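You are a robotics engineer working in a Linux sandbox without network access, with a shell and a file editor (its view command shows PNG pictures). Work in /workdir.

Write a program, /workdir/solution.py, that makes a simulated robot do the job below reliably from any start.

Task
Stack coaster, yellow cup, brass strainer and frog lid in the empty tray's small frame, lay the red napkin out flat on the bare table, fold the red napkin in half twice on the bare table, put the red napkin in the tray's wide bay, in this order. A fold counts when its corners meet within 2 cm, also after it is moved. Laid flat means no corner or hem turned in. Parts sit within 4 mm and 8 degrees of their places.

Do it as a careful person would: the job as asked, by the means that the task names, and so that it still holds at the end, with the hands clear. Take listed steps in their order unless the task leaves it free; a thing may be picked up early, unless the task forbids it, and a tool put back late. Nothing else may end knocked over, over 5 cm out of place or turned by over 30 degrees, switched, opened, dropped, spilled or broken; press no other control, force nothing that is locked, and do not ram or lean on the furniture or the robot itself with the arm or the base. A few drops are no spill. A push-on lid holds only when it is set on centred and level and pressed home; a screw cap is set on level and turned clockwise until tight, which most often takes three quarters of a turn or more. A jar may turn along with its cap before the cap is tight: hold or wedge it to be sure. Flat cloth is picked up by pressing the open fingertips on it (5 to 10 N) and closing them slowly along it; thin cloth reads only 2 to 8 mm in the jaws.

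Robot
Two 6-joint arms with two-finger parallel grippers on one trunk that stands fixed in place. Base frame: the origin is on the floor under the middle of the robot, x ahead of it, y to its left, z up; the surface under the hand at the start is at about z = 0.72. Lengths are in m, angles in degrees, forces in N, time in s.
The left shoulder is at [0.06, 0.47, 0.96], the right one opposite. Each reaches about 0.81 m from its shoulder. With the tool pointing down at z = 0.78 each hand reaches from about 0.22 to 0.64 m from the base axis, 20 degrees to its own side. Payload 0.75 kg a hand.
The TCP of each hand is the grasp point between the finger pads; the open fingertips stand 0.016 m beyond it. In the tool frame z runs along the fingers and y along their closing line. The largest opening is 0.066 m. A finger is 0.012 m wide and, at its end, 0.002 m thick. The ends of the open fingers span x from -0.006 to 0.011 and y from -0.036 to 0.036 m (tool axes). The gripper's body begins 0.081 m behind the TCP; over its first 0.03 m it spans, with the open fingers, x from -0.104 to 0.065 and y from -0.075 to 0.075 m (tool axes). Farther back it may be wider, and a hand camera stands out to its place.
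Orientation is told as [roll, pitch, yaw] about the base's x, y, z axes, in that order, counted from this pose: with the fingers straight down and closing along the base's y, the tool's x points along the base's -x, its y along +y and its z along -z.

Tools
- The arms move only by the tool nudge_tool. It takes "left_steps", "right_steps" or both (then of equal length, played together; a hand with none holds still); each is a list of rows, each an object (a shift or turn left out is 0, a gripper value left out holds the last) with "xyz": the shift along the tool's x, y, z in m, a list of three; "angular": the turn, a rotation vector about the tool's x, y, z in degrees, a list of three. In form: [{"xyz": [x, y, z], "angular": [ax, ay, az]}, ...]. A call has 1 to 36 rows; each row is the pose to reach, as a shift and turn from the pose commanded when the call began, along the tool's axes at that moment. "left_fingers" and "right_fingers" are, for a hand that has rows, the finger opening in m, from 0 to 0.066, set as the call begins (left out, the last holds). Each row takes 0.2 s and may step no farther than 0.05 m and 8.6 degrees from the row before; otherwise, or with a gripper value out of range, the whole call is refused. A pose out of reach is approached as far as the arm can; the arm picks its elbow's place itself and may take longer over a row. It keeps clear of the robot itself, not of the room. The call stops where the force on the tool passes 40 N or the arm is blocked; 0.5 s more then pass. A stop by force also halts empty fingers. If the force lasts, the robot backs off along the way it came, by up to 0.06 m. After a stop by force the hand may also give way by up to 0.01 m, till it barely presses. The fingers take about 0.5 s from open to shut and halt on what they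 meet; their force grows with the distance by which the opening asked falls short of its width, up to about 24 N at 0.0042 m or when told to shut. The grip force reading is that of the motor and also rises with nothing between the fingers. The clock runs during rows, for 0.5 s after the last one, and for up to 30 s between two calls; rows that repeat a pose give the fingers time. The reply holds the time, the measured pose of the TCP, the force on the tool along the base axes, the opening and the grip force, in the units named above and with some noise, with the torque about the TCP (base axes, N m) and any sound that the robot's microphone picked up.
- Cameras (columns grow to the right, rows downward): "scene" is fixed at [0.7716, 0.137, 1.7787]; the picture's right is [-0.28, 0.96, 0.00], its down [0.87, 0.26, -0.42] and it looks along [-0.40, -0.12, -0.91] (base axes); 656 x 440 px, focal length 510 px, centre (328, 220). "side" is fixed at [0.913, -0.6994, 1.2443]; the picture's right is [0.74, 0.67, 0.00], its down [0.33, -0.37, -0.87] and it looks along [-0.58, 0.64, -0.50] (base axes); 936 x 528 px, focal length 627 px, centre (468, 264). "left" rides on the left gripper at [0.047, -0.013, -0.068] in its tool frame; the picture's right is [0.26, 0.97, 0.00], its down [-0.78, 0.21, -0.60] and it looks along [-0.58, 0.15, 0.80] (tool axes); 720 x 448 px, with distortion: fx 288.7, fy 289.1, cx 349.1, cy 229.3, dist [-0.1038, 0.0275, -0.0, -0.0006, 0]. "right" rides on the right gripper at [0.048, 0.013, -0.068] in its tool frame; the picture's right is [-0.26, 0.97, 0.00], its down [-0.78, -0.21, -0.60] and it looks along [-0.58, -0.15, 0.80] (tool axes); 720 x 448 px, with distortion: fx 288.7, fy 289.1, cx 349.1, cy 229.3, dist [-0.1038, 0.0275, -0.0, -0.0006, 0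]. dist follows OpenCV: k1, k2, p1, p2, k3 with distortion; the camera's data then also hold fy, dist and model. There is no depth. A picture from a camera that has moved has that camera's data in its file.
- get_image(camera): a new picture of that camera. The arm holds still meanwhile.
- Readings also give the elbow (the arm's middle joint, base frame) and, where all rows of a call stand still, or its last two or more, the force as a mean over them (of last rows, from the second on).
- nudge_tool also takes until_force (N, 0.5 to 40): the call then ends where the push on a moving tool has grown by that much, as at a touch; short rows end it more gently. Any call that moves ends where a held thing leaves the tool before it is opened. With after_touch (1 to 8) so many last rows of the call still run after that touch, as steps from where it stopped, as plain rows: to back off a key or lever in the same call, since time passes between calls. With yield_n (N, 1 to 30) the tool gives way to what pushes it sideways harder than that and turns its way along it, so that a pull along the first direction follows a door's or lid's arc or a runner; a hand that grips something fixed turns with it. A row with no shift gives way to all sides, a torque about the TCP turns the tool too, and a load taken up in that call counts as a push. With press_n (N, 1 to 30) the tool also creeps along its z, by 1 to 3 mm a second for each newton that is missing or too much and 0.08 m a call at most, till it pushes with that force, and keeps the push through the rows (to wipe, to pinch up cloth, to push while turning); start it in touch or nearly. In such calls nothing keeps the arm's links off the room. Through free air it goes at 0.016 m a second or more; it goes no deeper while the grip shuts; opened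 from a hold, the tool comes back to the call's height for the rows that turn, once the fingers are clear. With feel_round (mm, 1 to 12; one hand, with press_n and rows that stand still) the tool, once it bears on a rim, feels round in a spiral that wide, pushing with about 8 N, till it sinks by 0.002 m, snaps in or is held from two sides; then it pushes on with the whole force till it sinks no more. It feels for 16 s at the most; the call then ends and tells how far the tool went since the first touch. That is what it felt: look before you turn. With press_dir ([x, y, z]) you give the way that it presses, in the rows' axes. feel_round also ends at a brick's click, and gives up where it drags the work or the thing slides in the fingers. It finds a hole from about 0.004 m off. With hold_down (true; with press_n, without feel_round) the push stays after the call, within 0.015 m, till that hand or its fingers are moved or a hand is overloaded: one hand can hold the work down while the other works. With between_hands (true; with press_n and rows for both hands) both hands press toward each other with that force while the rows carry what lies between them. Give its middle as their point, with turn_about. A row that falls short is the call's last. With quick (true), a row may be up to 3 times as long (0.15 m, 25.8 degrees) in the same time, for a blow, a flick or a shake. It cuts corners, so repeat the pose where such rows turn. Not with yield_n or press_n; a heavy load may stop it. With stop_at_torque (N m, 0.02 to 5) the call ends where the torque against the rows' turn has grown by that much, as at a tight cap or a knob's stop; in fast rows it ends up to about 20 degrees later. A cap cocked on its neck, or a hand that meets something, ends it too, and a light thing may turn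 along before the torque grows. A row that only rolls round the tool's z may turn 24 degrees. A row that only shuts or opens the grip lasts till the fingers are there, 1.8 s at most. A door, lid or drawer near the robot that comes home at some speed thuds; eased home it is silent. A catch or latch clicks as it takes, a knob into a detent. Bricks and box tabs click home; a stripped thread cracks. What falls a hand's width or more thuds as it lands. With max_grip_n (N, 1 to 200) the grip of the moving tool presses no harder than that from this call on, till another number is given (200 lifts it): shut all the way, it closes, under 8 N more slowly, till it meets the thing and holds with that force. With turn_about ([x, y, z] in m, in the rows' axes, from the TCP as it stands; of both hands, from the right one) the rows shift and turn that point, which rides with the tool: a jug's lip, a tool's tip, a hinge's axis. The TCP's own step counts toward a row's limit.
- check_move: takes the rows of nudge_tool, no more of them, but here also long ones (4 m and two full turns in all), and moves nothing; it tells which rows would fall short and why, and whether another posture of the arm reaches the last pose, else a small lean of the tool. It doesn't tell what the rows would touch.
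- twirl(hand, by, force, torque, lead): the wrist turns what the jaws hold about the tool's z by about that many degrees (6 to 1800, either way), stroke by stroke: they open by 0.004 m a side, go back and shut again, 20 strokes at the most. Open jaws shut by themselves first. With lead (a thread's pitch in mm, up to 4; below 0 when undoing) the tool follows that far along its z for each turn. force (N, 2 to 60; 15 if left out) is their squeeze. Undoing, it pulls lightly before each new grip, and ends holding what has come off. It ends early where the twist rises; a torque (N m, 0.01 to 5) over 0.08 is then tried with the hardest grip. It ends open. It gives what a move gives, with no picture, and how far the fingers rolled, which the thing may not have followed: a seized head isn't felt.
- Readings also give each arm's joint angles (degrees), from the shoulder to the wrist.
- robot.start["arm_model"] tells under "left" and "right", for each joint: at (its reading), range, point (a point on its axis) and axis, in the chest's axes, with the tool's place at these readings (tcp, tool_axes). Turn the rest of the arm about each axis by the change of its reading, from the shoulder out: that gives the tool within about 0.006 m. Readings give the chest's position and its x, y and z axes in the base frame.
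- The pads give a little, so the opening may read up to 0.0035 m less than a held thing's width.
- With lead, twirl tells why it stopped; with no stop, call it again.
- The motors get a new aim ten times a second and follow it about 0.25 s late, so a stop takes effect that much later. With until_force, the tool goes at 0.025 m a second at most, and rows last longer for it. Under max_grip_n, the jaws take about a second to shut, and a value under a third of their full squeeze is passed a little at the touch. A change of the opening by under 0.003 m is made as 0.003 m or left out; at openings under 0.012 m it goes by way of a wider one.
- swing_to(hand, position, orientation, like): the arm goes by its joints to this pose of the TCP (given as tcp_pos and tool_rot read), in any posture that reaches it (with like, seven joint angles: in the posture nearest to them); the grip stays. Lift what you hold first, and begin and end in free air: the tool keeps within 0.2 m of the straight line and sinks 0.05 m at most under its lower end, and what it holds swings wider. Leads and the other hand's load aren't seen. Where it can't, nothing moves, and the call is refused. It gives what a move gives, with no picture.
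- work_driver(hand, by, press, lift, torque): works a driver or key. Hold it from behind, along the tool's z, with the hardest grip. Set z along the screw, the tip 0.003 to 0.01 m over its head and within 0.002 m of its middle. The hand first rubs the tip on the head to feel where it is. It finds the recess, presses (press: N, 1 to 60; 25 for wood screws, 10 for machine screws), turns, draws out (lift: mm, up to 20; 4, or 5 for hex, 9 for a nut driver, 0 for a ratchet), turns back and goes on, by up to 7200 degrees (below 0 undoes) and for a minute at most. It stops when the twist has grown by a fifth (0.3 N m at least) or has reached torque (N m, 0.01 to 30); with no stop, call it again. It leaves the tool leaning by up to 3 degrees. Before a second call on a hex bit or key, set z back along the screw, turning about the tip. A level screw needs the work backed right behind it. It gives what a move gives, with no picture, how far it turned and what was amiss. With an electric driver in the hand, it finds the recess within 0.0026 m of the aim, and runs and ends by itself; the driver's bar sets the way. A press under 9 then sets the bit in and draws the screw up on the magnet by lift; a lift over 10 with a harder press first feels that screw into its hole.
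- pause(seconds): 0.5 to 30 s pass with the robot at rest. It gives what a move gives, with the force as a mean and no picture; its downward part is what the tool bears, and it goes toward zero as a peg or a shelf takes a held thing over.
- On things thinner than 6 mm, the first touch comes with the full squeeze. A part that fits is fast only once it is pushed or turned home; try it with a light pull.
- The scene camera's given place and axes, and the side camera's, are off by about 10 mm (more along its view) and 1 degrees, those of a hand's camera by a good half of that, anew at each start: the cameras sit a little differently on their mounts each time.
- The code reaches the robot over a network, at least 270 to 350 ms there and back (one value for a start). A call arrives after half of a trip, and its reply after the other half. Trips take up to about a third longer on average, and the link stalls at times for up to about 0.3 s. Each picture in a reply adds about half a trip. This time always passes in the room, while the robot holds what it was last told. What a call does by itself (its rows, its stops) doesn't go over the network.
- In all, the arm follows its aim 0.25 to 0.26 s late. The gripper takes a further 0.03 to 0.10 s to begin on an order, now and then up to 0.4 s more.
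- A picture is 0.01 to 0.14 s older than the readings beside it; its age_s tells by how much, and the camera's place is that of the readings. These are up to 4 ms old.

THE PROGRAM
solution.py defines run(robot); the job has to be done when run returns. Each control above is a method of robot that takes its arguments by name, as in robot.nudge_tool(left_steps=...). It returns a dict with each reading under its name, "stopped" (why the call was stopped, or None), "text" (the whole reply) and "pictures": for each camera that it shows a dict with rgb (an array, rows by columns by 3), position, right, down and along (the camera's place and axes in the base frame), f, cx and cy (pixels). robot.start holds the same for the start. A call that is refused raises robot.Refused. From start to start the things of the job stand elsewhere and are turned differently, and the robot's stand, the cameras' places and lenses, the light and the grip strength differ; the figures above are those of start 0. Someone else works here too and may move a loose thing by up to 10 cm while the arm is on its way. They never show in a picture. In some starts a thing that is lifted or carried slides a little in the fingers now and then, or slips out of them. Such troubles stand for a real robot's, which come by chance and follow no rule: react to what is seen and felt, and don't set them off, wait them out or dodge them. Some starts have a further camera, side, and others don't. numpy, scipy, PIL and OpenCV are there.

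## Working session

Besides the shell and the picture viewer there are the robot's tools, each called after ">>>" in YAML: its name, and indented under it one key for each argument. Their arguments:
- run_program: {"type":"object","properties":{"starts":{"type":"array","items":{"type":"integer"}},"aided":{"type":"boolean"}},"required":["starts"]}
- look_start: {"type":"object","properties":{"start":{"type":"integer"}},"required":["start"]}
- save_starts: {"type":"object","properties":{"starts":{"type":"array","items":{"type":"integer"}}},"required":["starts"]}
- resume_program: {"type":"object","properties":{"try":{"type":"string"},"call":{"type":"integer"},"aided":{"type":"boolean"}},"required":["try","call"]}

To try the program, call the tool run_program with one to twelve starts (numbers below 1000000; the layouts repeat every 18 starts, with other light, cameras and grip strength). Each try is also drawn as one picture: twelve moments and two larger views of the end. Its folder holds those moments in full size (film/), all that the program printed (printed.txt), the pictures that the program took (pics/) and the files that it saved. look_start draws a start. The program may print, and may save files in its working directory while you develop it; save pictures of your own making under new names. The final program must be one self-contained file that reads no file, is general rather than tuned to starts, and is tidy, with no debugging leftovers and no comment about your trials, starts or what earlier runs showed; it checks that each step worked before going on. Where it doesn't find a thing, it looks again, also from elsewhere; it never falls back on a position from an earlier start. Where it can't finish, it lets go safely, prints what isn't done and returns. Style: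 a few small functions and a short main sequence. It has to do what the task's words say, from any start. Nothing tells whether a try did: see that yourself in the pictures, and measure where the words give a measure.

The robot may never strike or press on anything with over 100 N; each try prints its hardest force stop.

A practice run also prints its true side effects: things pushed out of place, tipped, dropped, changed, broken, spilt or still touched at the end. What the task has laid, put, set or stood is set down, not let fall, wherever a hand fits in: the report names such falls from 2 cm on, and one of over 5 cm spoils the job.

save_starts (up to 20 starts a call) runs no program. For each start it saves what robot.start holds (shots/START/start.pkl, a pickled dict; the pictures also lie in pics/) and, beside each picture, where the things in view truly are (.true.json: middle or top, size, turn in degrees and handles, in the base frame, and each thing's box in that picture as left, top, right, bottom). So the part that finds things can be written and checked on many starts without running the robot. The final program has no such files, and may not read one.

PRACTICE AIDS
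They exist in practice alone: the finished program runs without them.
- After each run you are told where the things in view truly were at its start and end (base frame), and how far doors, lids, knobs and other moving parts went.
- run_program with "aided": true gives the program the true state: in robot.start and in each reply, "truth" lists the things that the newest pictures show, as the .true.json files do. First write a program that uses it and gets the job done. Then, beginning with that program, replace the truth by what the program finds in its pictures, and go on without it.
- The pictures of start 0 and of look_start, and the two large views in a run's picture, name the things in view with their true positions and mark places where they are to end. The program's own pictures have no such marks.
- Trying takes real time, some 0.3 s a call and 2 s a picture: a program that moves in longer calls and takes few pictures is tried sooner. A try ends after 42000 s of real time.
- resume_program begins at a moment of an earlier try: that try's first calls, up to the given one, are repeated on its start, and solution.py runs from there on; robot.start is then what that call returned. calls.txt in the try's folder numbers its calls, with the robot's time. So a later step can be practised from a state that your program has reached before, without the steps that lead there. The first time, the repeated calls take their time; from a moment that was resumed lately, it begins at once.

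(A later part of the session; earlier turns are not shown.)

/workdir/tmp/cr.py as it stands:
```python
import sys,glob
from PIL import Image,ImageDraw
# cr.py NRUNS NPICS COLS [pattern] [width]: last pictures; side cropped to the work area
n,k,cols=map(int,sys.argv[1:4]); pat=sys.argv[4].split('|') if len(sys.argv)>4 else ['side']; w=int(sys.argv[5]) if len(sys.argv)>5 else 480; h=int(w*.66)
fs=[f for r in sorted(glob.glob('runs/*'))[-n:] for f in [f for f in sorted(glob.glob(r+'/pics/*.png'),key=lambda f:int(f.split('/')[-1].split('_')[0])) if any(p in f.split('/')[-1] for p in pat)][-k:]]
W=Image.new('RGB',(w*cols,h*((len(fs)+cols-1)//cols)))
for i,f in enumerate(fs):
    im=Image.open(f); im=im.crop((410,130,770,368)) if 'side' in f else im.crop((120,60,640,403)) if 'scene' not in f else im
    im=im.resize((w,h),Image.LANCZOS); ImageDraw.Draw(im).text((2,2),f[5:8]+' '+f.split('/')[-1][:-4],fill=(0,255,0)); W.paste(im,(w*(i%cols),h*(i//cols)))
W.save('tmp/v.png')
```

```bash
cd /workdir && cat src/e_stack.py src/f_cloth.py src/g_lay.py
```

```text
# ---------------------------------------------------------------- the stack

# Height of the fingertips over a part's foot when it is held, and of its foot over the table in the stack.
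GRIP = {COASTER: .0038, CUP: .031, STRAINER: .0235, LID: .0035}
SEAT = {COASTER: .006, CUP: .020, STRAINER: .048, LID: .0735}
# How much of a part's outline shows clearly when it sits in its place.
CLEARLY = {COASTER: .64, CUP: .72, STRAINER: .35, LID: .65}
NO_WAY = 1e4


def seat(part):
    """The part's pose in the stack."""
    return TRAY.pose @ frame(position=[0, -.094, SEAT[part]])


def grip_pose(part, place, yaw, lean):
    sine = np.sin(np.radians(lean))
    return hand_pose(place + UP * (GRIP[part] + .007 * abs(sine)) + toward(yaw) * .006 * sine, yaw, lean)


def easiest(rig, arm, part, pose, lean, slack):
    """The heading at which the arm grips a part in this pose most easily, and what that costs."""
    outward = heading(pose[:3, 3] - arm.shoulder)
    turns = np.arange(-90, 91, 10) if part.round else np.add.outer([0, 180], [-slack, 0, slack]).ravel()
    yaws = outward + wrap(turns + (0 if part.round else heading(pose[:3, 0]) - outward))
    poses = [shifted(grip_pose(part, pose[:3, 3], yaw, lean), UP * rise) for yaw in yaws for rise in (0, .05)]
    over = rig.room.arm_strain(arm, np.array(poses), OPEN)[1].reshape(len(yaws), -1).max(1)
    costs = 3000 * np.maximum(over + .012, 0) + np.abs(yaws - outward) / 10 + NO_WAY * (over > .003)
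    costs += 0 if part.round else 2 * np.abs(wrap(turns, 180))
    return costs.min(), yaws[costs.argmin()]


def plan_grip(rig, part, start, goal):
    """The cost, arm, lean and headings of the best grip to take a part up and set it down at the goal."""
    plans = []
    for arm in rig.arms:
        for lean in range(-40, 56 if part is CUP else 46, 5):
            (cost, take), (more, put) = easiest(rig, arm, part, start, lean, 9), easiest(rig, arm, part, goal, lean, 0)
            plans.append((cost + more + abs(lean - 5) + 20 * (arm is rig.right), arm, lean, take, put))
    return min(plans, key=lambda plan: plan[0])


def mark(rig, part):
    """Tells the room where a part stands."""
    top = part.hull[:, 2].max() + 0.025 * (part is LID)
    rig.room.put(part.name, part.place + UP * top / 2, [*part.half, top / 2], part.yaw)


def find_again(rig, part):
    """Looks for a part that is not where it was, first with the scene camera, then with the hands'."""
    park(rig)
    for arm in (None, *rig.arms):
        if arm:
            rig.travel({arm: aimed(at_height(TRAY.place + [.12, -.2, 0], 0), heading(TRAY.place - arm.shoulder), 20, .25)})
        view = rig.look(arm)
        if find_parts(view, [part], DISH.place - [.25, .1, 0], TRAY.place + [.38, .2, 0]):
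            stacked = norm((part.place - seat(part)[:3, 3])[:2]) < .03
            part.put(shifted(part.pose, UP * (SEAT[part] if stacked else .007) * (rig.room.top_near(part.place, 0) > TABLE)))
            if part.fit([view]) > 0.3:
                return
        park(rig)
    raise Trouble(f"cannot find the {part.name}")


def still_there(part, view):
    """Refines a part's place in a picture. False if it is not to be seen near where it was."""
    before = part.pose
    part.put(before, part.LYING / 6)
    return part.fit([view]) > 0.25 and norm(part.place - before[:3, 3]) < 0.012


def holds(arm):
    return 0.046 < arm.width < 0.059


def take(rig, arm, part, yaw, lean):
    """Looks at a part on the way down to it, grips and lifts it. False if it had moved or is not held."""
    for rise in (.1, .02 + part.height):
        pose = shifted(grip_pose(part, part.place, yaw, lean), UP * rise)
        rig.travel({arm: pose if rise < .1 else aimed(pose[:3, 3] - UP * rise, yaw, lean, rise)},
                   over=.13 * (rise == .1), grip=OPEN)
        if not still_there(part, rig.look(arm)):
            return False
    goal = {arm: grip_pose(part, part.place, yaw, lean)}
    if rig.move(lifted(goal, .025), speed=0.07) and rig.lower(goal, within=.002):
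        rig.stay([arm], grip=0, max_grip_n=22)
    part.in_hand = np.linalg.inv(arm.pose) @ part.pose
    rig.move(lifted(now([arm]), .025), speed=0.06, grip=None if holds(arm) else OPEN)
    return holds(arm)


def in_hand(rig, arm, part):
    """Measures how the part sits in the fingers."""
    part.put(arm.pose @ part.in_hand, part.LOOSE * (1 if part.round else np.array([1, .3, 1, .2, 1, .3])))
    if part.fit([rig.look(arm)], (24, 16, 10, 6, 4, 3)) > 0.25:
        part.in_hand = np.linalg.inv(arm.pose) @ part.pose


def carry(rig, arm, part, end):
    """Takes the held part low over whatever is in its way, to just above the hand's end pose."""
    way = [now([arm]), *fill([now([arm]), {arm: arm.halfway(arm.pose, end)}, {arm: end}], 0.02, 12)]
    feet = [(station[arm] @ part.in_hand)[:3, 3] for station in way]
    tops = [min(rig.room.top_near(foot, part.half.max() + .035), TABLE + .085) for foot in feet]
    rig.steer(*[lifted(station, top + .018 - foot[2]) for station, foot, top in zip(way, feet, tops)],
              give=(0.003, 10, 10, 5), speed=0.12)


def set_down(rig, arm, part, goal, yaw):
    """Carries the held part to its goal and sets it down there. False if it is lost on the way."""
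    def hand(rise):
        spin = yaw + 90 - heading((goal @ np.linalg.inv(part.in_hand))[:3, 1])
        spin = spin if part.round else 180 * round(spin / 180)
        return {arm: shifted(goal @ level([0, 0, 0], spin) @ np.linalg.inv(part.in_hand), UP * rise)}

    carry(rig, arm, part, hand(0)[arm])
    clear = rig.room.top_near(goal[:3, 3], 0) - goal[2, 3]
    for rise in (.024, .012):
        if not holds(arm):
            return False
        rig.move(hand(clear + rise), speed=0.06)
        in_hand(rig, arm, part)
    for attempt in range(3):
        rig.lower(hand(.002 * (part is LID)), min(clear, .003) + .005, .0008, part.in_hand[:3, 3])
        if norm((arm.pose @ part.in_hand - goal)[:2, 3]) < .0014:
            break
    held = holds(arm)
    part.put(arm.pose @ part.in_hand)
    rig.stay([arm], grip=arm.width + .008)
    rig.move(lifted(now([arm]), .02), speed=0.04)
    rig.move(lifted(now([arm]), .03), grip=OPEN)
    return held


def drag(rig, part, goal):
    """Draws a flat part over the table with shut fingertips."""
    arm = rig.left
    touch = unit(at_height(arm.shoulder - part.place, -TABLE)) * .01 + UP * part.hull[:, 2].max()
    outward, places = heading(part.place - arm.shoulder), np.linspace(part.place, goal[:3, 3], 5)
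    way, strain = min((rig.ease([{arm: hand_pose(place + touch, outward + side, 30)} for place in places], HELD, 0)
                       for side in (0, 45, 90)), key=lambda way: max(way[1], .002))
    if strain > Room.MARGIN:
        raise Trouble(f"cannot reach the {part.name}")
    rig.travel({arm: way[0][arm] @ frame(position=[.01, 0, -.07])}, grip=OPEN)
    if still_there(part, rig.look(arm)):
        rig.move(lifted(way[0], .02), lifted(way[0], .003), grip=0, speed=0.04)
        rig.press(arm, 4, 4)
        rig.move(*[lifted(station, arm.tip[2] - way[0][arm][2, 3]) for station in way[1:]], speed=0.04, **arm.pressing(4))
        rig.steer(lifted(now([arm]), .04), speed=0.08)


def bring_nearer(rig, part):
    """Moves a part that no hand can take to the stack to a free spot from which one can."""
    options = []
    for way in range(90, 300, 30):
        for distance in np.arange(.025, .23, .025):
            goal = shifted(part.pose, toward(way) * distance)
            if max(rig.room.top_near(point, .012) for point in apply(goal, part.hull[4::9])) == TABLE:
                cost = plan_grip(rig, part, goal, seat(part))[0] + 200 * distance
                options.append((cost + (plan_grip(rig, part, part.pose, goal)[0] if part.round else 0), goal))
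            elif not part.round:
                break
    cost, goal = min(options, key=lambda option: option[0], default=(NO_WAY, None))
    if cost >= NO_WAY:
        raise Trouble(f"cannot reach the {part.name}")
    if part.round:
        shift(rig, part, goal, *plan_grip(rig, part, part.pose, goal)[1:])
    else:
        drag(rig, part, goal)


def shift(rig, part, goal, arm, lean, taken, put):
    park(rig, [other for other in rig.arms if other is not arm])
    return take(rig, arm, part, taken, lean) and set_down(rig, arm, part, goal, put)


def seated(rig, arm, part, within):
    """Measures a part on the stack from two sides, and tells whether it sits in its place."""
    goal, views = seat(part), []
    outward = heading(goal[:3, 3] - arm.shoulder)
    for side in (-45, 35):
        rig.travel({arm: aimed(goal[:3, 3] + UP * part.height, outward + side, 0, .085)}, over=0)
        views.append(rig.look(arm))
    TRAY.put(TRAY.pose, TRAY.LYING / 4)
    TRAY.fit([view.without(part) for view in views])
    sway = .12 if part is CUP else .005
    part.put(seat(part), np.array([.003, .003, .001, sway, sway, .03]))
    clear = part.fit(views, (8, 5, 4, 3)) > CLEARLY[part]
    if clear and norm(part.error[:2]) < within and norm(part.error[3:5]) < .056 and abs(part.error[5]) < .02:
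        return True
    guesses = []
    for by in [0 * UP] + [toward(way) * far for way in range(0, 360, 60) for far in (.007, .015)]:
        part.put(shifted(seat(part), by), part.LOOSE * [1, 1, .3, 1, 1, 1])
        guesses.append((part.fit(views), part.pose))
    part.put(max(guesses, key=lambda guess: guess[0])[1])
    return False


def stack(rig, part):
    """Puts one part on the stack."""
    for other in PARTS:
        mark(rig, other)
    del rig.room.boxes[part.name]
    for attempt in range(8):
        cost, *plan = plan_grip(rig, part, part.pose, seat(part))
        if cost >= NO_WAY:
            bring_nearer(rig, part)
        if cost >= NO_WAY or not shift(rig, part, seat(part), *plan):
            find_again(rig, part)
        elif seated(rig, plan[0], part, .0028 + .0002 * attempt):
            return mark(rig, part)
    raise Trouble(f"the {part.name} does not sit in its place")


# ---------------------------------------------------------------- seeing and gripping the napkin

SIDE = 0.268                 # length of a hem as it lies
HOLD = 0.121                 # half the distance between two hands that hold a hem by its corners


class Outline:
    """The napkin's outline in a square area of a picture, taken to lie at a height over the table."""

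    def __init__(self, view, middle, half, height=0.003):
        cell = max(0.0007, half / 280)
        points = grid(middle[:2] - half, middle[:2] + half, cell, height)
        tints, seen = view.from_above(points)
        red = ndimage.binary_opening(seen & (tints[..., 0] - tints[..., 1] > .4))
        rims = cv2.findContours(red.astype(np.uint8), cv2.RETR_EXTERNAL, cv2.CHAIN_APPROX_NONE)[0]
        rim = max(rims, key=cv2.contourArea, default=np.zeros((1, 1, 2), np.int32))
        column, row = rim[:, 0].T
        run = np.r_[0, np.cumsum(norm(np.diff(points[row, column], axis=0)))]
        even = np.searchsorted(run, np.arange(0, run[-1] + 1e-6, 0.001)).clip(0, len(run) - 1)
        self.rim = points[row, column][even]
        self.real = ndimage.binary_erosion(seen, iterations=4)[row, column][even]
        self.area = cv2.contourArea(rim) * cell ** 2

    def tips(self, span=22, widest=125):
        """Its corners, each a point and the heading into the cloth, as judged over span mm of rim."""
        back, ahead = (unit(np.roll(self.rim, step, 0) - self.rim) for step in (span, -span))
        sharp = np.where(np.cross(ahead, back)[:, 2] > 0, dot(back, ahead), -1)
        peaks = (sharp == ndimage.maximum_filter1d(sharp, 2 * span, mode="wrap")) & (sharp > np.cos(np.radians(widest)))
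        found = []
        for index in np.flatnonzero(peaks & ndimage.minimum_filter1d(self.real, span, mode="wrap")):
            near, inward = np.take(self.rim, index + np.arange(-6, 7), 0, mode="wrap"), back[index] + ahead[index]
            found.append((near[np.argmin(near @ inward)], heading(inward)))
        return found

    def tip_near(self, point, within, **options):
        """The corner that is nearest to a point, or None."""
        near = [tip for tip in self.tips(**options) if norm((tip[0] - point)[:2]) < within]
        return min(near, key=lambda tip: norm((tip[0] - point)[:2]), default=None)

    def corners(self, yaw):
        """Its outermost points near left, near right, far right and far left, as seen along a heading."""
        return np.array([self.rim[np.argmax(self.rim @ toward(yaw + 135 + 90 * k))] for k in range(4)])


def overview(rig, arms=None):
    """The napkin's outline in the scene picture, with these hands (or both) out of the way."""
    park(rig, arms)
    return Outline(rig.look(), np.array([rig.room.edge + .2, TRAY.place[1] - .3]), 0.5)


def pinch_pose(tip, inward, bite, yaw, lean):
    """The fingertips on the table either side of a corner, reaching in from its tip as far as the bite."""
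    pose = hand_pose([0, 0, 0], yaw, lean)
    end = apply(pose, np.outer(np.linspace(-.006, .011, 18), [1, 0, 0]))
    low = end[:, 2].min()
    return shifted(pose, at_height(tip + toward(inward) * (bite - max(end[end[:, 2] < low + .003] @ toward(inward))), -low))


def stance(rig, arm, tip, inward, width=0.05, bite=0.023, lean=10, outward=False):
    """What the easiest pinch of a corner costs, and its pose as a function of the corner's place."""
    options = [(2 * abs(turn_) + abs(tilt - lean), inward + 180 * outward + turn_, tilt)
               for turn_ in range(-30, 31, 5) for tilt in range(-20, 51, 5)]
    poses = np.array([pinch_pose(tip, inward, bite, yaw, tilt) for _, yaw, tilt in options])
    over = rig.room.arm_strain(arm, poses, width)[1].max(1)
    brink = poses[:, 0, 3] - np.abs(poses[:, 0, 1]) * width / 2 < rig.room.edge
    costs = np.array([cost for cost, *_ in options]) + 3000 * np.maximum(over + .003, 0) + NO_WAY * (brink | (over > .005))
    return costs.min(), lambda place: pinch_pose(place, inward, bite, *options[costs.argmin()][1:])


def has_cloth(*arms):
    return all(.0006 < arm.width < .012 for arm in arms)


def close_ups(rig, corners, width):
    """Looks at a corner with each hand, and returns where they truly are; None if one is not there."""
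    rig.travel({arm: aimed(at_height(tip, 0), yaw, -5, .08) for arm, (tip, yaw) in corners.items()}, over=.1, grip=width)
    found = {arm: Outline(rig.look(arm), tip, .07).tip_near(tip, .03) for arm, (tip, _) in corners.items()}
    return found if all(found.values()) else None


def sweep(rig, goals, width):
    """Sets the open fingertips on the table and shuts them on the cloth between them."""
    rig.steer(lifted(goals, .03), give=(0.003, 10, 10, 5), grip=width, max_grip_n=200)
    rig.lower(goals, hover=.014, within=.002)
    for arm in goals:
        rig.press(arm, 6, 3)
        rig.press(arm, 6, 2, grip=0)
    return has_cloth(*goals)


def pinch_corners(rig, corners):
    """Takes a corner of a single layer in each hand."""
    found = close_ups(rig, {arm: (tip, heading(stance(rig, arm, tip, inward)[1](tip)[:3, 1]) - 90)
                            for arm, (tip, inward) in corners.items()}, 0.05)
    if found is None:
        return False
    plans = {arm: stance(rig, arm, found[arm][0], corners[arm][1]) for arm in found}
    return all(cost < NO_WAY for cost, _ in plans.values()) and sweep(
        rig, {arm: pose(found[arm][0]) for arm, (_, pose) in plans.items()}, 0.05)


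def let_go(rig, arms, width=0.045):
    rig.stay(arms, grip=width)
    rig.steer(lifted(now(arms), .05), give=FREE, speed=0.08)


def hem(rig, middle, yaw, ahead, height, lean=10):
    """Both hands holding a hem across a heading, ahead of a point and at a height."""
    return {arm: hand_pose(at_height(middle + toward(yaw) * ahead + toward(yaw + 90) * HOLD * sign, height),
                           yaw - 45 * sign, lean) for arm, sign in zip(rig.arms, (1, -1))}


# ---------------------------------------------------------------- laying the napkin out

def lay_site(room):
    """Where the middle of the flat napkin's near hem is to lie."""
    x = max(room.edge + .03, .29)
    free = [y for y in np.arange(DISH.place[1], TRAY.place[1], .005)
            if room.bare([at_height([x + ahead, y], 0) for ahead in np.arange(0, SIDE, .02)], 0.005)]
    margin = min(SIDE / 2 + .05, (free[-1] - free[0]) / 2)
    return at_height([x, np.clip(0, free[0] + margin, free[-1] - margin)], 0)


def draw_out(rig):
    """Pinches the napkin in the dish near a corner, and draws it out over the table."""
    arm, outward = rig.right, DISH.yaw + 135
    rig.travel({arm: aimed(DISH.place + toward(outward) * .06, outward, 0, .12)}, grip=.04, max_grip_n=200)
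    rim = Outline(rig.look(arm), DISH.place + toward(outward) * .07, .07, .027).rim
    tip = rim[np.argmax(rim @ toward(outward))]
    goal = rig.ease([{arm: hand_pose(at_height(tip - toward(outward) * .04, .008), outward)}], LEVEL, .04)[0][0]
    rig.move(lifted(goal, .05))
    rig.lower(goal, hover=.035, within=.002)
    rig.press(arm, 7, 4)
    rig.press(arm, 7, 2, grip=0)
    if not has_cloth(arm):
        return let_go(rig, [arm])
    x = max(rig.room.edge + .19, DISH.place[0] - .05)
    end = at_height([x, min(TRAY.place[1] - .25, arm.shoulder[1] + np.sqrt(.68 ** 2 - (x - arm.shoulder[0]) ** 2))], .01)
    start = arm.tip
    rig.steer(lifted(now([arm]), .05), {arm: hand_pose(at_height(.7 * start + .3 * end, .055), 115, 10)},
              {arm: hand_pose(end + [0, -.03, .03], 95, 32)}, {arm: hand_pose(end, 95, 35)}, speed=0.1, free=False)
    rig.press(arm, 5, 3)
    rig.press(arm, 5, 1, grip=.05)
    rig.steer(lifted(now([arm]), .08), give=FREE)


def flat_corners(outline):
    """The napkin's corners if it lies flat, else None."""
    corners = outline.corners(wrap(cv2.minAreaRect(outline.rim[:, :2].astype(np.float32))[2], 90))
    sides, diagonals = (norm(corners - np.roll(corners, step, 0)) for step in (1, 2))
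    return corners if sides.min() > .25 and diagonals.min() > .36 and outline.area > .066 else None


def take_near_corner(rig, arm, tips, slant):
    """Pinches the corner that lies nearest to the robot, favouring one side by slant."""
    tips = [tip for tip in tips if rig.room.top_near(tip[0], .02) == TABLE and stance(rig, arm, *tip)[0] < NO_WAY]
    return bool(tips) and pinch_corners(rig, {arm: min(tips, key=lambda tip: tip[0] @ [1, -slant, 0])})


def spread(rig, site):
    """Lifts the napkin by the two held corners and lays it down from its far hem to the site."""
    rig.steer(hem(rig, site, 0, .08, .15), hem(rig, site, 0, .2, .31, 35), hem(rig, site, 0, .295, .30, 45),
              give=(0.003, 15, 20, 15), free=False)
    rig.steer(*[hem(rig, site, 0, *station) for station in ((.29, .245, 45), (.205, .215, 35), (.125, .16, 20),
                                                            (.055, .08), (.012, .025))],
              give=(0.002, 15, 20, 15), speed=0.1, free=False)
    rig.steer(hem(rig, site, 0, .002, .006), speed=0.06, free=False)


def lay_out(rig):
    """Lays the napkin out flat and returns its corners."""
    left, right = rig.arms
    site = lay_site(rig.room)
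    for attempt in range(6):
        outline = overview(rig)
        if flat_corners(outline) is not None:
            return flat_corners(outline)
        if outline.area < .035:
            draw_out(rig)
            continue
        if take_near_corner(rig, left, outline.tips(), .5):
            rig.steer(lifted(now([left]), .035), {left: hem(rig, site - [0, .045, 0], 0, .025, .035)[left]}, speed=0.1)
            tips = [tip for tip in overview(rig, [right]).tips() if .17 < norm(tip[0] - left.tip) < .3]
            if take_near_corner(rig, right, tips, -.5) and has_cloth(left):
                rig.steer(lifted(now([right]), .04), speed=0.08)
                spread(rig, site)
        let_go(rig, rig.arms)
    raise Trouble("the napkin does not lie flat")
```

```bash
cd /workdir && cat src/h_fold.py dev/hooks.py dev/x8.py build.sh r.sh
```

```text
# ---------------------------------------------------------------- folding the napkin

class Strip:
    """A frame along the open edge of the once folded napkin, from near to far; mirrored if side is -1."""

    def __init__(self, origin, yaw, side):
        self.origin, self.yaw, self.side = at_height(origin, 0), yaw, side
        self.along, self.across = toward(yaw), toward(self.heading(90))

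    def heading(self, yaw):
        return self.yaw + self.side * yaw

    def at(self, along, across, height=0.0):
        return self.origin + self.along * along + self.across * across + UP * height

    def arms(self, rig):
        """The arm on the open side and the arm on the crease's side."""
        return rig.arms[::self.side]

    def slanted(self, tip, yaw, tilt):
        """A hand at a heading in this frame, with its fingers tilted toward the open edge."""
        return frame(turn(np.cross(self.across, UP) * np.radians(tilt)) @ hand_pose(tip, self.heading(yaw))[:3, :3], tip)


DRAWN = 0.095                # how far the strip slides back as its near end is lifted


def crease_pose(strip, place, twist):
    """A tilted hand, 30 mm open, whose lower fingertip stands at a place beside the crease."""
    return level(place, -twist * strip.side) @ strip.slanted(strip.across * .0139 + UP * .0098, 180, 35)


def crease_twist(rig, strip):
    """The least turn from square at which the hand fits to the crease's near end, or None."""
    twists = (0, 8, -8, 16, 24, 32)
    poses = [crease_pose(strip, strip.at(.02, -SIDE / 2 + inside), twist) for twist in twists for inside in (-.02, .015)]
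    over = rig.room.arm_strain(strip.arms(rig)[1], np.array(poses), .03)[1].reshape(len(twists), -1).max(1)
    return next((twist for twist, strain in zip(twists, over) if strain < -.002), None)


def plan_strip(rig):
    """The place for the first fold from which the hands reach all further steps most easily."""
    def cost(strip):
        opener, creaser = strip.arms(rig)
        reaches = [(opener, .255, -.15, .66, .76), (opener, .255, -.014, .58, .69), (opener, .017, -.017, .55, .68),
                   (creaser, .014, .06, .62, .76), (creaser, .014, -.014, .58, .69),
                   (creaser, SIDE - DRAWN - .046, -.118, .6, .74),
                   (rig.left, SIDE - DRAWN - .016, -.016, *((.55, .6) if strip.side > 0 else (.58, .7)))]
        return sum((max(0, norm((strip.at(along, across) - arm.shoulder)[:2]) - easy) / (hard - easy)) ** 2
                   for arm, along, across, easy, hard in reaches) + (strip.yaw / 60) ** 2

    def fits(strip):
        edges = [[strip.at(along, across) for along in np.linspace(0, SIDE, 9)] for across in (0, -SIDE / 2, .055)]
        return (min(strip.at(-.055, across)[0] for across in (0, -.12)) > .235 and rig.room.bare(edges[0] + edges[1], .03)
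                and max(rig.room.top_near(point, .005) for point in edges[2]) == TABLE and crease_twist(rig, strip) is not None)

    strips = [Strip([x, y], yaw, side) for x in rig.room.edge + np.arange(.032, .14, .012) for yaw in range(-35, 36, 5)
              for y in np.arange(DISH.place[1] + .1, TRAY.place[1] - .16, .012) for side in (1, -1)]
    strip = next(filter(fits, sorted(strips, key=cost)), None)
    if strip is None:
        raise Trouble("no room on the table to fold the napkin")
    return strip


def hang_and_land(rig, start, strip):
    """Lifts the held hem, turns it to the strip and draws the napkin's lower half onto the table there."""
    middle, yaw = strip.at(SIDE / 2, 0), strip.heading(-90)
    first, last = start + [.05, 0, 0], middle - toward(yaw) * .06
    turning = [hem(rig, first + (last - first) * [share, share ** 2, 0], yaw * share, 0, .29)
               for share in np.linspace(1 / 6, 1, 6)]
    rig.steer(lifted(now(rig.arms), .04), hem(rig, start, 0, .03, .18), *turning, give=(0.002, 15, 20, 15), free=False)
    rig.steer(*[hem(rig, middle, yaw, *station) for station in ((-.05, .245), (0, .22), (.09, .2), (.15, .1))],
              give=(0.001, 15, 20, 15), speed=0.1, free=False)


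def fold_once(rig, corners):
    """Folds the flat napkin in half and returns the strip's frame."""
    strip, yaw = plan_strip(rig), heading(corners[0] - corners[1]) - 90
    if not pinch_corners(rig, {rig.left: (corners[0], yaw - 45), rig.right: (corners[1], yaw + 45)}):
        return None
    hang_and_land(rig, corners[:2].mean(0), strip)
    middle, yaw = strip.at(SIDE / 2, 0), strip.heading(-90)
    rig.steer(hem(rig, middle, yaw, .133, .105), hem(rig, middle, yaw, .093, .095, 0),
              hem(rig, middle, yaw, .058, .073, -15), speed=0.08, free=False)
    guesses = [middle + toward(yaw + 90) * SIDE / 2 * sign for sign in (1, -1)]
    left, right = lower_corners(rig, guesses)
    middle, yaw = (left + right) / 2, heading(left - right) - 90
    rig.steer(hem(rig, middle, yaw, .031, .043, 0), speed=0.06, free=False)
    rig.steer(hem(rig, middle, yaw, .012, .014), speed=0.04, free=False)
    let_go(rig, rig.arms)
    near, far = (right, left)[::strip.side]
    return Strip(near, heading(far - near), strip.side)


def lower_corners(rig, guesses):
    found = [Outline(rig.look(arm), guess, .07).tip_near(guess, .045, span=16) for arm, guess in zip(rig.arms, guesses)]
    return [guess if tip is None else tip[0] for tip, guess in zip(found, guesses)]


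def pinch_crease(rig, strip):
    """Slips a fingertip under the near end of the crease, and shuts the other on it."""
    arm, twist = strip.arms(rig)[1], crease_twist(rig, strip) or 0

    def pose(inside, height):
        return {arm: crease_pose(strip, strip.at(end + .02, edge + inside, height), twist)}

    end, edge = 0, -SIDE / 2
    rig.travel(pose(-.02, .06), grip=.03)
    rim = Outline(rig.look(arm), strip.at(.02, edge), .07, .004)
    along, across = ((rim.rim[rim.real] - strip.origin) @ np.c_[strip.along, strip.across]).T
    crease = across[(along > .015) & (along < .04) & (across < -.1)]
    if len(crease) < 5:
        return False
    edge = np.median(crease)
    hems = along[(across > edge + .008) & (across < edge + .03) & (along < .03)]
    end = np.median(hems) if len(hems) else 0
    rig.move(pose(-.012, .025), speed=0.08)
    rig.lower(pose(-.012, 0), hover=.008, within=.002)
    rig.press(arm, 2, 3)
    floor = arm.tip[2] - pose(0, 0)[arm][2, 3]
    rig.move(pose(-.012, floor + .002), speed=0.02)
    rig.move(pose(.009, floor + .002), speed=0.04, free=False)
    rig.stay([arm], grip=0)
    return has_cloth(arm)


def fold_again(rig, strip):
    """Folds the strip's near half onto its far half and returns the open corner."""
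    opener, creaser = strip.arms(rig)
    found = pinch_crease(rig, strip) and close_ups(rig, {opener: (strip.origin, strip.heading(-45))}, .064)
    if not found:
        return None
    tip = found[opener][0]
    if not sweep(rig, {opener: stance(rig, opener, tip, strip.heading(-45), .064, .024, 30)[1](tip)}, .064):
        return None
    held = now(rig.arms)
    rig.steer(lifted(held, .025), {arm: shifted(pose, UP * .09 - strip.along * .055) for arm, pose in held.items()},
              speed=0.08, free=False)

    def hands(back, height, share):
        return {opener: hand_pose(far + UP * height - strip.along * back - strip.across * .018,
                                  strip.heading(90 * share - 45), 30 - 60 * share),
                creaser: strip.slanted(far + UP * height - strip.along * (back + .006) - strip.across * .118,
                                       180 - 180 * share, 35 + 15 * np.sin(np.pi * share))}

    far = far_corner(rig, None, strip.at(SIDE - DRAWN, 0))
    rig.steer(hands(.19, .105, .2), hands(.135, .108, .5), hands(.095, .098, .7), speed=0.08, free=False)
    far = far_corner(rig, opener, far)
    rig.steer(hands(.066, .076, .87), hands(.05, .048, 1), speed=0.08, free=False)
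    rig.steer(hands(.04, .022, 1), speed=0.04, free=False)
    rig.stay([creaser], grip=.03)
    rig.steer({creaser: shifted(creaser.pose, (UP - strip.across) * .025)},
              {creaser: hand_pose(far + UP * .14 - strip.across * .25 - strip.along * .1, strip.yaw)}, give=FREE, speed=0.1)
    rig.stay([opener], grip=.03)
    rig.steer({opener: shifted(opener.pose, toward(strip.heading(45)) * .025 + UP * .01)}, speed=0.06)
    rig.steer(lifted(now([opener]), .06), speed=0.08)
    return far


def far_corner(rig, arm, guess):
    tip = Outline(rig.look(arm), guess, .08, .004).tip_near(guess, .05)
    return at_height(guess if tip is None else tip[0], 0)


def pat(rig, arm, tip, outward, floor=0.0):
    """Presses the tips at an open corner down."""
    goal = rig.ease([{arm: hand_pose(at_height(tip - toward(outward) * .012, floor + .012), outward)}], HELD, 0)[0][0]
    rig.steer(lifted(goal, .04), grip=.012)
    rig.move(goal, speed=0.05, free=False)
    rig.press(arm, 4, 4)
    rig.steer(lifted(goal, .05))


def stow(rig, tip, outward):
    """Takes the folded napkin by its open corner and lays it in the tray's wide bay."""
    arm = rig.left
    park(rig, [rig.right])
    found = close_ups(rig, {arm: (tip, outward)}, .064)
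    if not found:
        return False
    tip = found[arm][0]
    if not sweep(rig, {arm: stance(rig, arm, tip, outward + 180, .064, .033, 0, True)[1](tip)}, .064):
        return False
    grip, inward = arm.pose, -toward(outward)
    rig.steer(*[{arm: shifted(grip, UP * rise + inward * back)} for rise, back in ((.04, 0), (.13, .03), (.22, .07))],
              free=False)
    bay, yaw = apply(TRAY.pose, [0, .044, 0]), TRAY.yaw - 45

    def hand(ahead, height, lean=15):
        return {arm: hand_pose(at_height(bay + toward(yaw) * ahead, height), yaw, lean)}

    rig.steer(lifted(now([arm]), .09), hand(-.035, .316), hand(-.125, .226, 0), free=False)
    rig.steer(hand(-.115, .176, 0), hand(-.075, .151), hand(-.015, .121), hand(.04, .061, 25), speed=0.1, free=False)
    rig.steer(hand(.07, .021, 25), speed=0.05, free=False)
    held = has_cloth(arm)
    let_go(rig, [arm], .04)
    return held
# ---- dev hooks
import re, pickle, os, time, builtins, traceback
np.set_printoptions(precision=4,suppress=True,linewidth=200)
T0=time.time(); LOGF=open('dev.txt','w')
def log(*a):
    print(*a,file=LOGF); LOGF.flush()
class Spy:
    def __init__(s,robot):
        s.r=robot; s.start=robot.start; s.Refused=robot.Refused; s.n=0; s.T={}; s.last=robot.start; s.see(robot.start); s.pics=[]
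    def see(s,r):
        for t in r.get('truth',[]) or []: s.T[t['name']]=t
    def nudge_tool(s,**k):
        s.n+=1; r=s.r.nudge_tool(**k); s.see(r); s.last=r
        hs=[h for h in ('left','right') if h+'_steps' in k]
        log(f"#{s.n} t={r['t']} rt={time.time()-T0:.0f}",len(k[hs[0]+'_steps']),{a:b for a,b in k.items() if 'steps' not in a},*[f"{h[0]}:{r[h+'_tcp_pos']}{r[h+'_tool_rot']} F{r[h+'_force']} w{r[h+'_grip_width']}" for h in hs],r['stopped'] or '',[l for l in r['text'].split('\n') if not re.match(r't:|(left|right)_(tcp_pos|tool_rot|force|torque|grip_width|grip_force|joint angles|elbow):|chest |stops so|\w+ joints allow',l)] or '')
        return r
    def get_image(s,**k):
        s.n+=1; r=s.r.get_image(**k); s.see(r); log(f'#{s.n} pic',k)
        s.pics.append((s.n,k['camera'],{a:b for a,b in s.last.items() if a not in('pictures','arm_model')},{a:b for a,b in r['pictures'][k['camera']].items() if a!='rgb'},r.get('truth')))
        return r
    def __getattr__(s,a):
        def f(**k):
            s.n+=1; r=getattr(s.r,a)(**k); log(f'#{s.n}',a,r['text'][:300] if a=='check_move' else ''); return r
        return f
def load_cal(rig,run):
    for arm in rig.arms:
        p=pickle.load(open(f'/workdir/{run}/p2_{arm.side}.pkl','rb'))[0]
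        arm.error=np.r_[p[:6],p[18:21],p[6:12]]
        arm.error[4]+=p[16]*0.0
def nap(R,*cams):
    for c in cams or ['scene']: R.get_image(camera=c)
    t=R.T['red napkin']; log('NAP',t['own_corners'],t['lies_open'],t['top_z']); return np.array(t['own_corners'])
JL=[]
_move=Rig.move
def _spy_move(self,*st,**k):
    pre={a:(a.joints.copy(),a.play.copy()) for a in st[0]}; ok=_move(self,*st,**k)
    for a,g in st[-1].items():
        log('   miss',a.side[0],((a.tip-g[:3,3])*1000).round(1))
    return ok
Rig.move=_spy_move
def devrig(robot,run='runs/003_start0',start=0):
    R=Spy(robot)
    if 'arm_model' not in R.start:
        log('no arm model'); R.start=dict(R.start); R.start['arm_model']=pickle.load(open(f'/workdir/shots/{start}/start.pkl','rb'))['arm_model']
    rig=Rig(R)
    if run: load_cal(rig,run)
    import glob,json
    T={t['name']:t for f in glob.glob(f'/workdir/shots/{start}/pics/*.true.json') for t in json.load(open(f))['things']}
    t=np.array(T['guest tray']['centre']); d=T['bamboo dish']; room=rig.room
    room.put('tray',t,[.095,.14,.008]); room.put('stack',[t[0],t[1]-.0915,.775],[.026,.026,.055])
    room.put('dish',d['centre'],[.086,.086,.011],d['yaw']); room.put('crate',[t[0]+.115+.2,t[1]+.04+.2,.875],[.2,.2,.155])
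    return R,rig
def diag(c,i):
    d=unit(unit((c[i-1]-c[i])*[1,1,0])+unit((c[(i+1)%4]-c[i])*[1,1,0])); return d
def sides(c): return (norm((c-np.roll(c,-1,0))[:,:2])*1000).round(), (norm((c-np.roll(c,2,0))[:2,:2])*1000).round()
def hview(R,arm): return View(R.get_image(camera=arm.side)['pictures'][arm.side],arm)
def redpts(v,h=.002):
    t=v.tints-v.mount.wood; m=((t[...,0]-t[...,1]>.3)&(v.rgb[...,0]>50)&(t[...,1]<.05)).astype(np.uint8); m=cv2.morphologyEx(m,cv2.MORPH_OPEN,np.ones((3,3)))
    cs=cv2.findContours(m,cv2.RETR_EXTERNAL,cv2.CHAIN_APPROX_NONE)[0]
    return v.ground(max(cs,key=cv2.contourArea)[:,0],h)
def popq():
    L=open('/workdir/dev/q.txt').read().strip().split('\n'); open('/workdir/dev/q.txt','w').write('\n'.join(L[1:])+'\n'); log('RES Q',L[0]); return eval(L[0])
EDGE=.011; FLOOR={'left':.0005,'right':.005}
def cpose(p,yaw,lean):
    g=hand_pose(np.zeros(3),yaw,lean); return shifted(g,np.array(p)-apply(g,[EDGE,0,0]))
def spose(a,corner,yaw,lean,bite,z=0):
    for le in np.arange(lean,61,2.):
        inn=min(.017,.003/np.tan(np.radians(max(le,1))))
        g=cpose(at_height(np.array([corner[0],corner[1],0])+toward(yaw)*(bite-inn),FLOOR[a.side]+z),yaw,le)
        if norm(apply(g,[0,0,-.216])-a.shoulder)<.572: return g
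    log('RES FAR',a.side,corner,yaw,z); return g
def up(G,z): return {a:shifted(g,UP*z) for a,g in G.items()}
def dsweep(R,rig,G,w=.05,press=6,pic=False,**k):
    rig.move(up(G,.06),up(G,.02),grip=w); rig.move(up(G,-.001),speed=.05,free=False)
    for a,g in G.items():
        d0=(a.tip-g[:3,3])*1000
        rig.press(a,press,3); d1=(a.tip-g[:3,3])*1000
        if pic: R.get_image(camera=a.side)
        rig.press(a,press,2,0)
        log('RES sweep',a.side,d0.round(),d1.round(),((a.tip-g[:3,3])*1000).round(),'w',a.width)
        if pic: R.get_image(camera=a.side)
    return all(a.width>.0006 for a in G)
def pair(rig,mid,psi,half,z,lean,bite=.023,spread=45):
    """poses that put the held corners at mid +- half across heading psi"""
    mid=np.array([mid[0],mid[1],0]); le=lean if np.ndim(lean) else (lean,lean)
    return {a:spose(a,mid+s*half*toward(psi+90),psi-s*spread,l,bite,z) for a,s,l in zip(rig.arms,(1,-1),le)}
def seecorner(R,a,guess,yaw,h=.004,r=.05):
    P=redpts(hview(R,a),h); P=P[norm((P-guess)[:,:2])<r]; p=P[np.argmin(P@toward(yaw))]; log('RES see',a.side,((p-guess)*1000).round()[:2]); return p
def scenepts(R):
    return redpts(View(R.get_image(camera='scene')['pictures']['scene'],Stand()))
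def span(rig): return norm(rig.left.tip-rig.right.tip)
def rpose(a,p,yaw,lean):
    """nearest pose in reach"""
    best=None
    for dy in (0,10,-10,20,-20,30,-30,40,-40):
        for le in np.arange(lean,50,3.):
            g=hand_pose(p,yaw+dy,le)
            if norm(apply(g,[0,0,-.216])-a.shoulder)<.57:
                cost=abs(dy)+1.2*(le-lean)
                if best is None or cost<best[0]: best=(cost,g)
                break
    if best is None: log('RES FAR',a.side,p); return g
    return best[1]
def tips(rig,mid,psi,half,z,lean,spread=45):
    return {a:rpose(a,at_height(np.array([*mid[:2],0])+s*half*toward(psi+90),z+FLOOR[a.side]),psi-s*spread,lean) for a,s in zip(rig.arms,(1,-1))}
def spread4(c): return (max(norm(a-b) for a in c for b in c)*1000).round(), ((c-c.mean(0))*1000).round().tolist()
def tilted(tip,yaw,to,tilt):
    """heading yaw, fingers tilted toward heading `to`"""
    return frame(turn(-toward(to+90)*np.radians(tilt))@hand_pose(tip,yaw)[:3,:3],tip)
def mm(v): return (np.asarray(v)*1000).round().astype(int).tolist()
def loc(v,psi): return mm(np.asarray(v)@level([0,0,0],psi)[:3,:3])
def show(P):
    z=P[:3,2]; return f"hd{heading(P[:3,1])-90:.0f} t{np.degrees(np.arccos(min(1,-z[2]))):.0f}>{heading(z):.0f}"
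_ease=Rig.ease
def _spy_ease(self,st,*a,**k):
    e,w=_ease(self,st,*a,**k); log('RES STRAIN' if w>.003 else '   ease',round(w*1000,1),[show(p) for p in e[-1].values()]); return e,w
Rig.ease=_spy_ease
def rolled(a,low,h,tilt,w,cam=1):
    """lower fingertip at low, pointing toward heading h"""
    v=toward(h)*np.cos(np.radians(tilt))+UP*np.sin(np.radians(tilt))
    return tilted(np.array(low)+v*(w/2+.002),h+90*cam,h,tilt)
NAMES={'guest tray':TRAY,'bamboo dish':DISH,'wooden coaster':COASTER,'yellow guest cup':CUP,'brass strainer':STRAINER,'frog lid':LID}

TN={v:k for k,v in NAMES.items()}; SPY=[]
def tfoot(th):
    t=SPY[0].T.get(TN[th]); return np.array([*t['centre'][:2],t['foot_top_z'][0]]) if t else np.full(3,np.nan)
def trel(th):
    """true foot relative to the true seat"""
    t=SPY[0].T.get(TN[th]); return mm(tfoot(th)-tfoot(TRAY)-[0,-.094,SEAT[th]]),t.get('tilt'),round(wrap(t['yaw']+90,180),1) if th is COASTER else ''
def wrapfn(name,after):
    f=globals()[name]
    def g(*a,**k):
        try: r=f(*a,**k)
        except Trouble as e: log('RES',name,'Trouble',e); raise
        try: after(r,*a,**k)
        except Exception: log('RES hookerr',traceback.format_exc()[-300:])
        return r
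    globals()[name]=g
def dump(R): pickle.dump(({k:v for k,v in R.start.items() if k!='pictures'},R.pics),open('log.pkl','wb'))
def m1(v): return (np.asarray(v)*1000).round(1).tolist()
wrapfn('calibrate',lambda r,rig,v:log('RES cal',round(r,2),[mm(th.place-tfoot(th))[:2] for th in THINGS]))
wrapfn('take',lambda r,rig,arm,p,yaw,lean:log('RES take',p.name,r,arm.side[0],round(yaw),lean,arm.width,SPY[0].n))
wrapfn('still_there',lambda r,p,v:log('RES   there',r,round(p.edges(v,4)[1],2),m1(p.place-tfoot(p)-TRAY.place+tfoot(TRAY))))
wrapfn('in_hand',lambda r,rig,arm,p:log('RES   inhand',m1(p.error[:3]),np.degrees(p.error[3:]).round(1),'vs true',m1(p.place-tfoot(p)-TRAY.place+tfoot(TRAY))))
wrapfn('set_down',lambda r,rig,arm,p,g,yaw:log('RES set',r,round(yaw),m1(p.place-g[:3,3])))
wrapfn('seated',lambda r,rig,arm,p,w:log('RES seated',r,m1(p.error[:3]),np.degrees(p.error[3:]).round(1),'TRUE',*trel(p)))
wrapfn('drag',lambda r,rig,p,g:log('RES drag',r,m1(g[:3,3]-p.place)))
wrapfn('find_again',lambda r,rig,p:log('RES again',m1(p.place-tfoot(p)-TRAY.place+tfoot(TRAY))))
def run(robot):
    R=Spy(robot); SPY.append(R); rig=Rig(R)
    try:
        survey(rig)
        for p in PARTS: stack(rig,p)
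        park(rig); rig.look(); log('RES final',[trel(p)[:2] for p in PARTS])
        pickle.dump(([a.error for a in (*rig.arms,rig.stand)],[th.pose for th in THINGS],rig.room.boxes,[a.wood for a in (*rig.arms,rig.stand)],R.start['arm_model'],R.n),open('state.pkl','wb'))
    except Trouble as e: log('RES Trouble',e)
    except Exception: log('RES Error',traceback.format_exc()[-600:])
    dump(R)
#!/bin/sh
# usage: build.sh [dev main]; without argument: the final program
cd /workdir
if [ -n "$1" ]; then cat src/*.py dev/hooks.py "$@" > solution.py; else cat src/*.py > solution.py; fi
python3 -m py_compile solution.py && wc -l solution.py
#!/bin/sh
cd /workdir; for r in $(ls -d runs/* | tail -$1); do echo $r; grep -E "^RES|Error|Trouble|blocked|out of reach" $r/dev.txt $r/printed.txt -h | cut -c1-240; done; python3 tmp/cr.py "$@"
```

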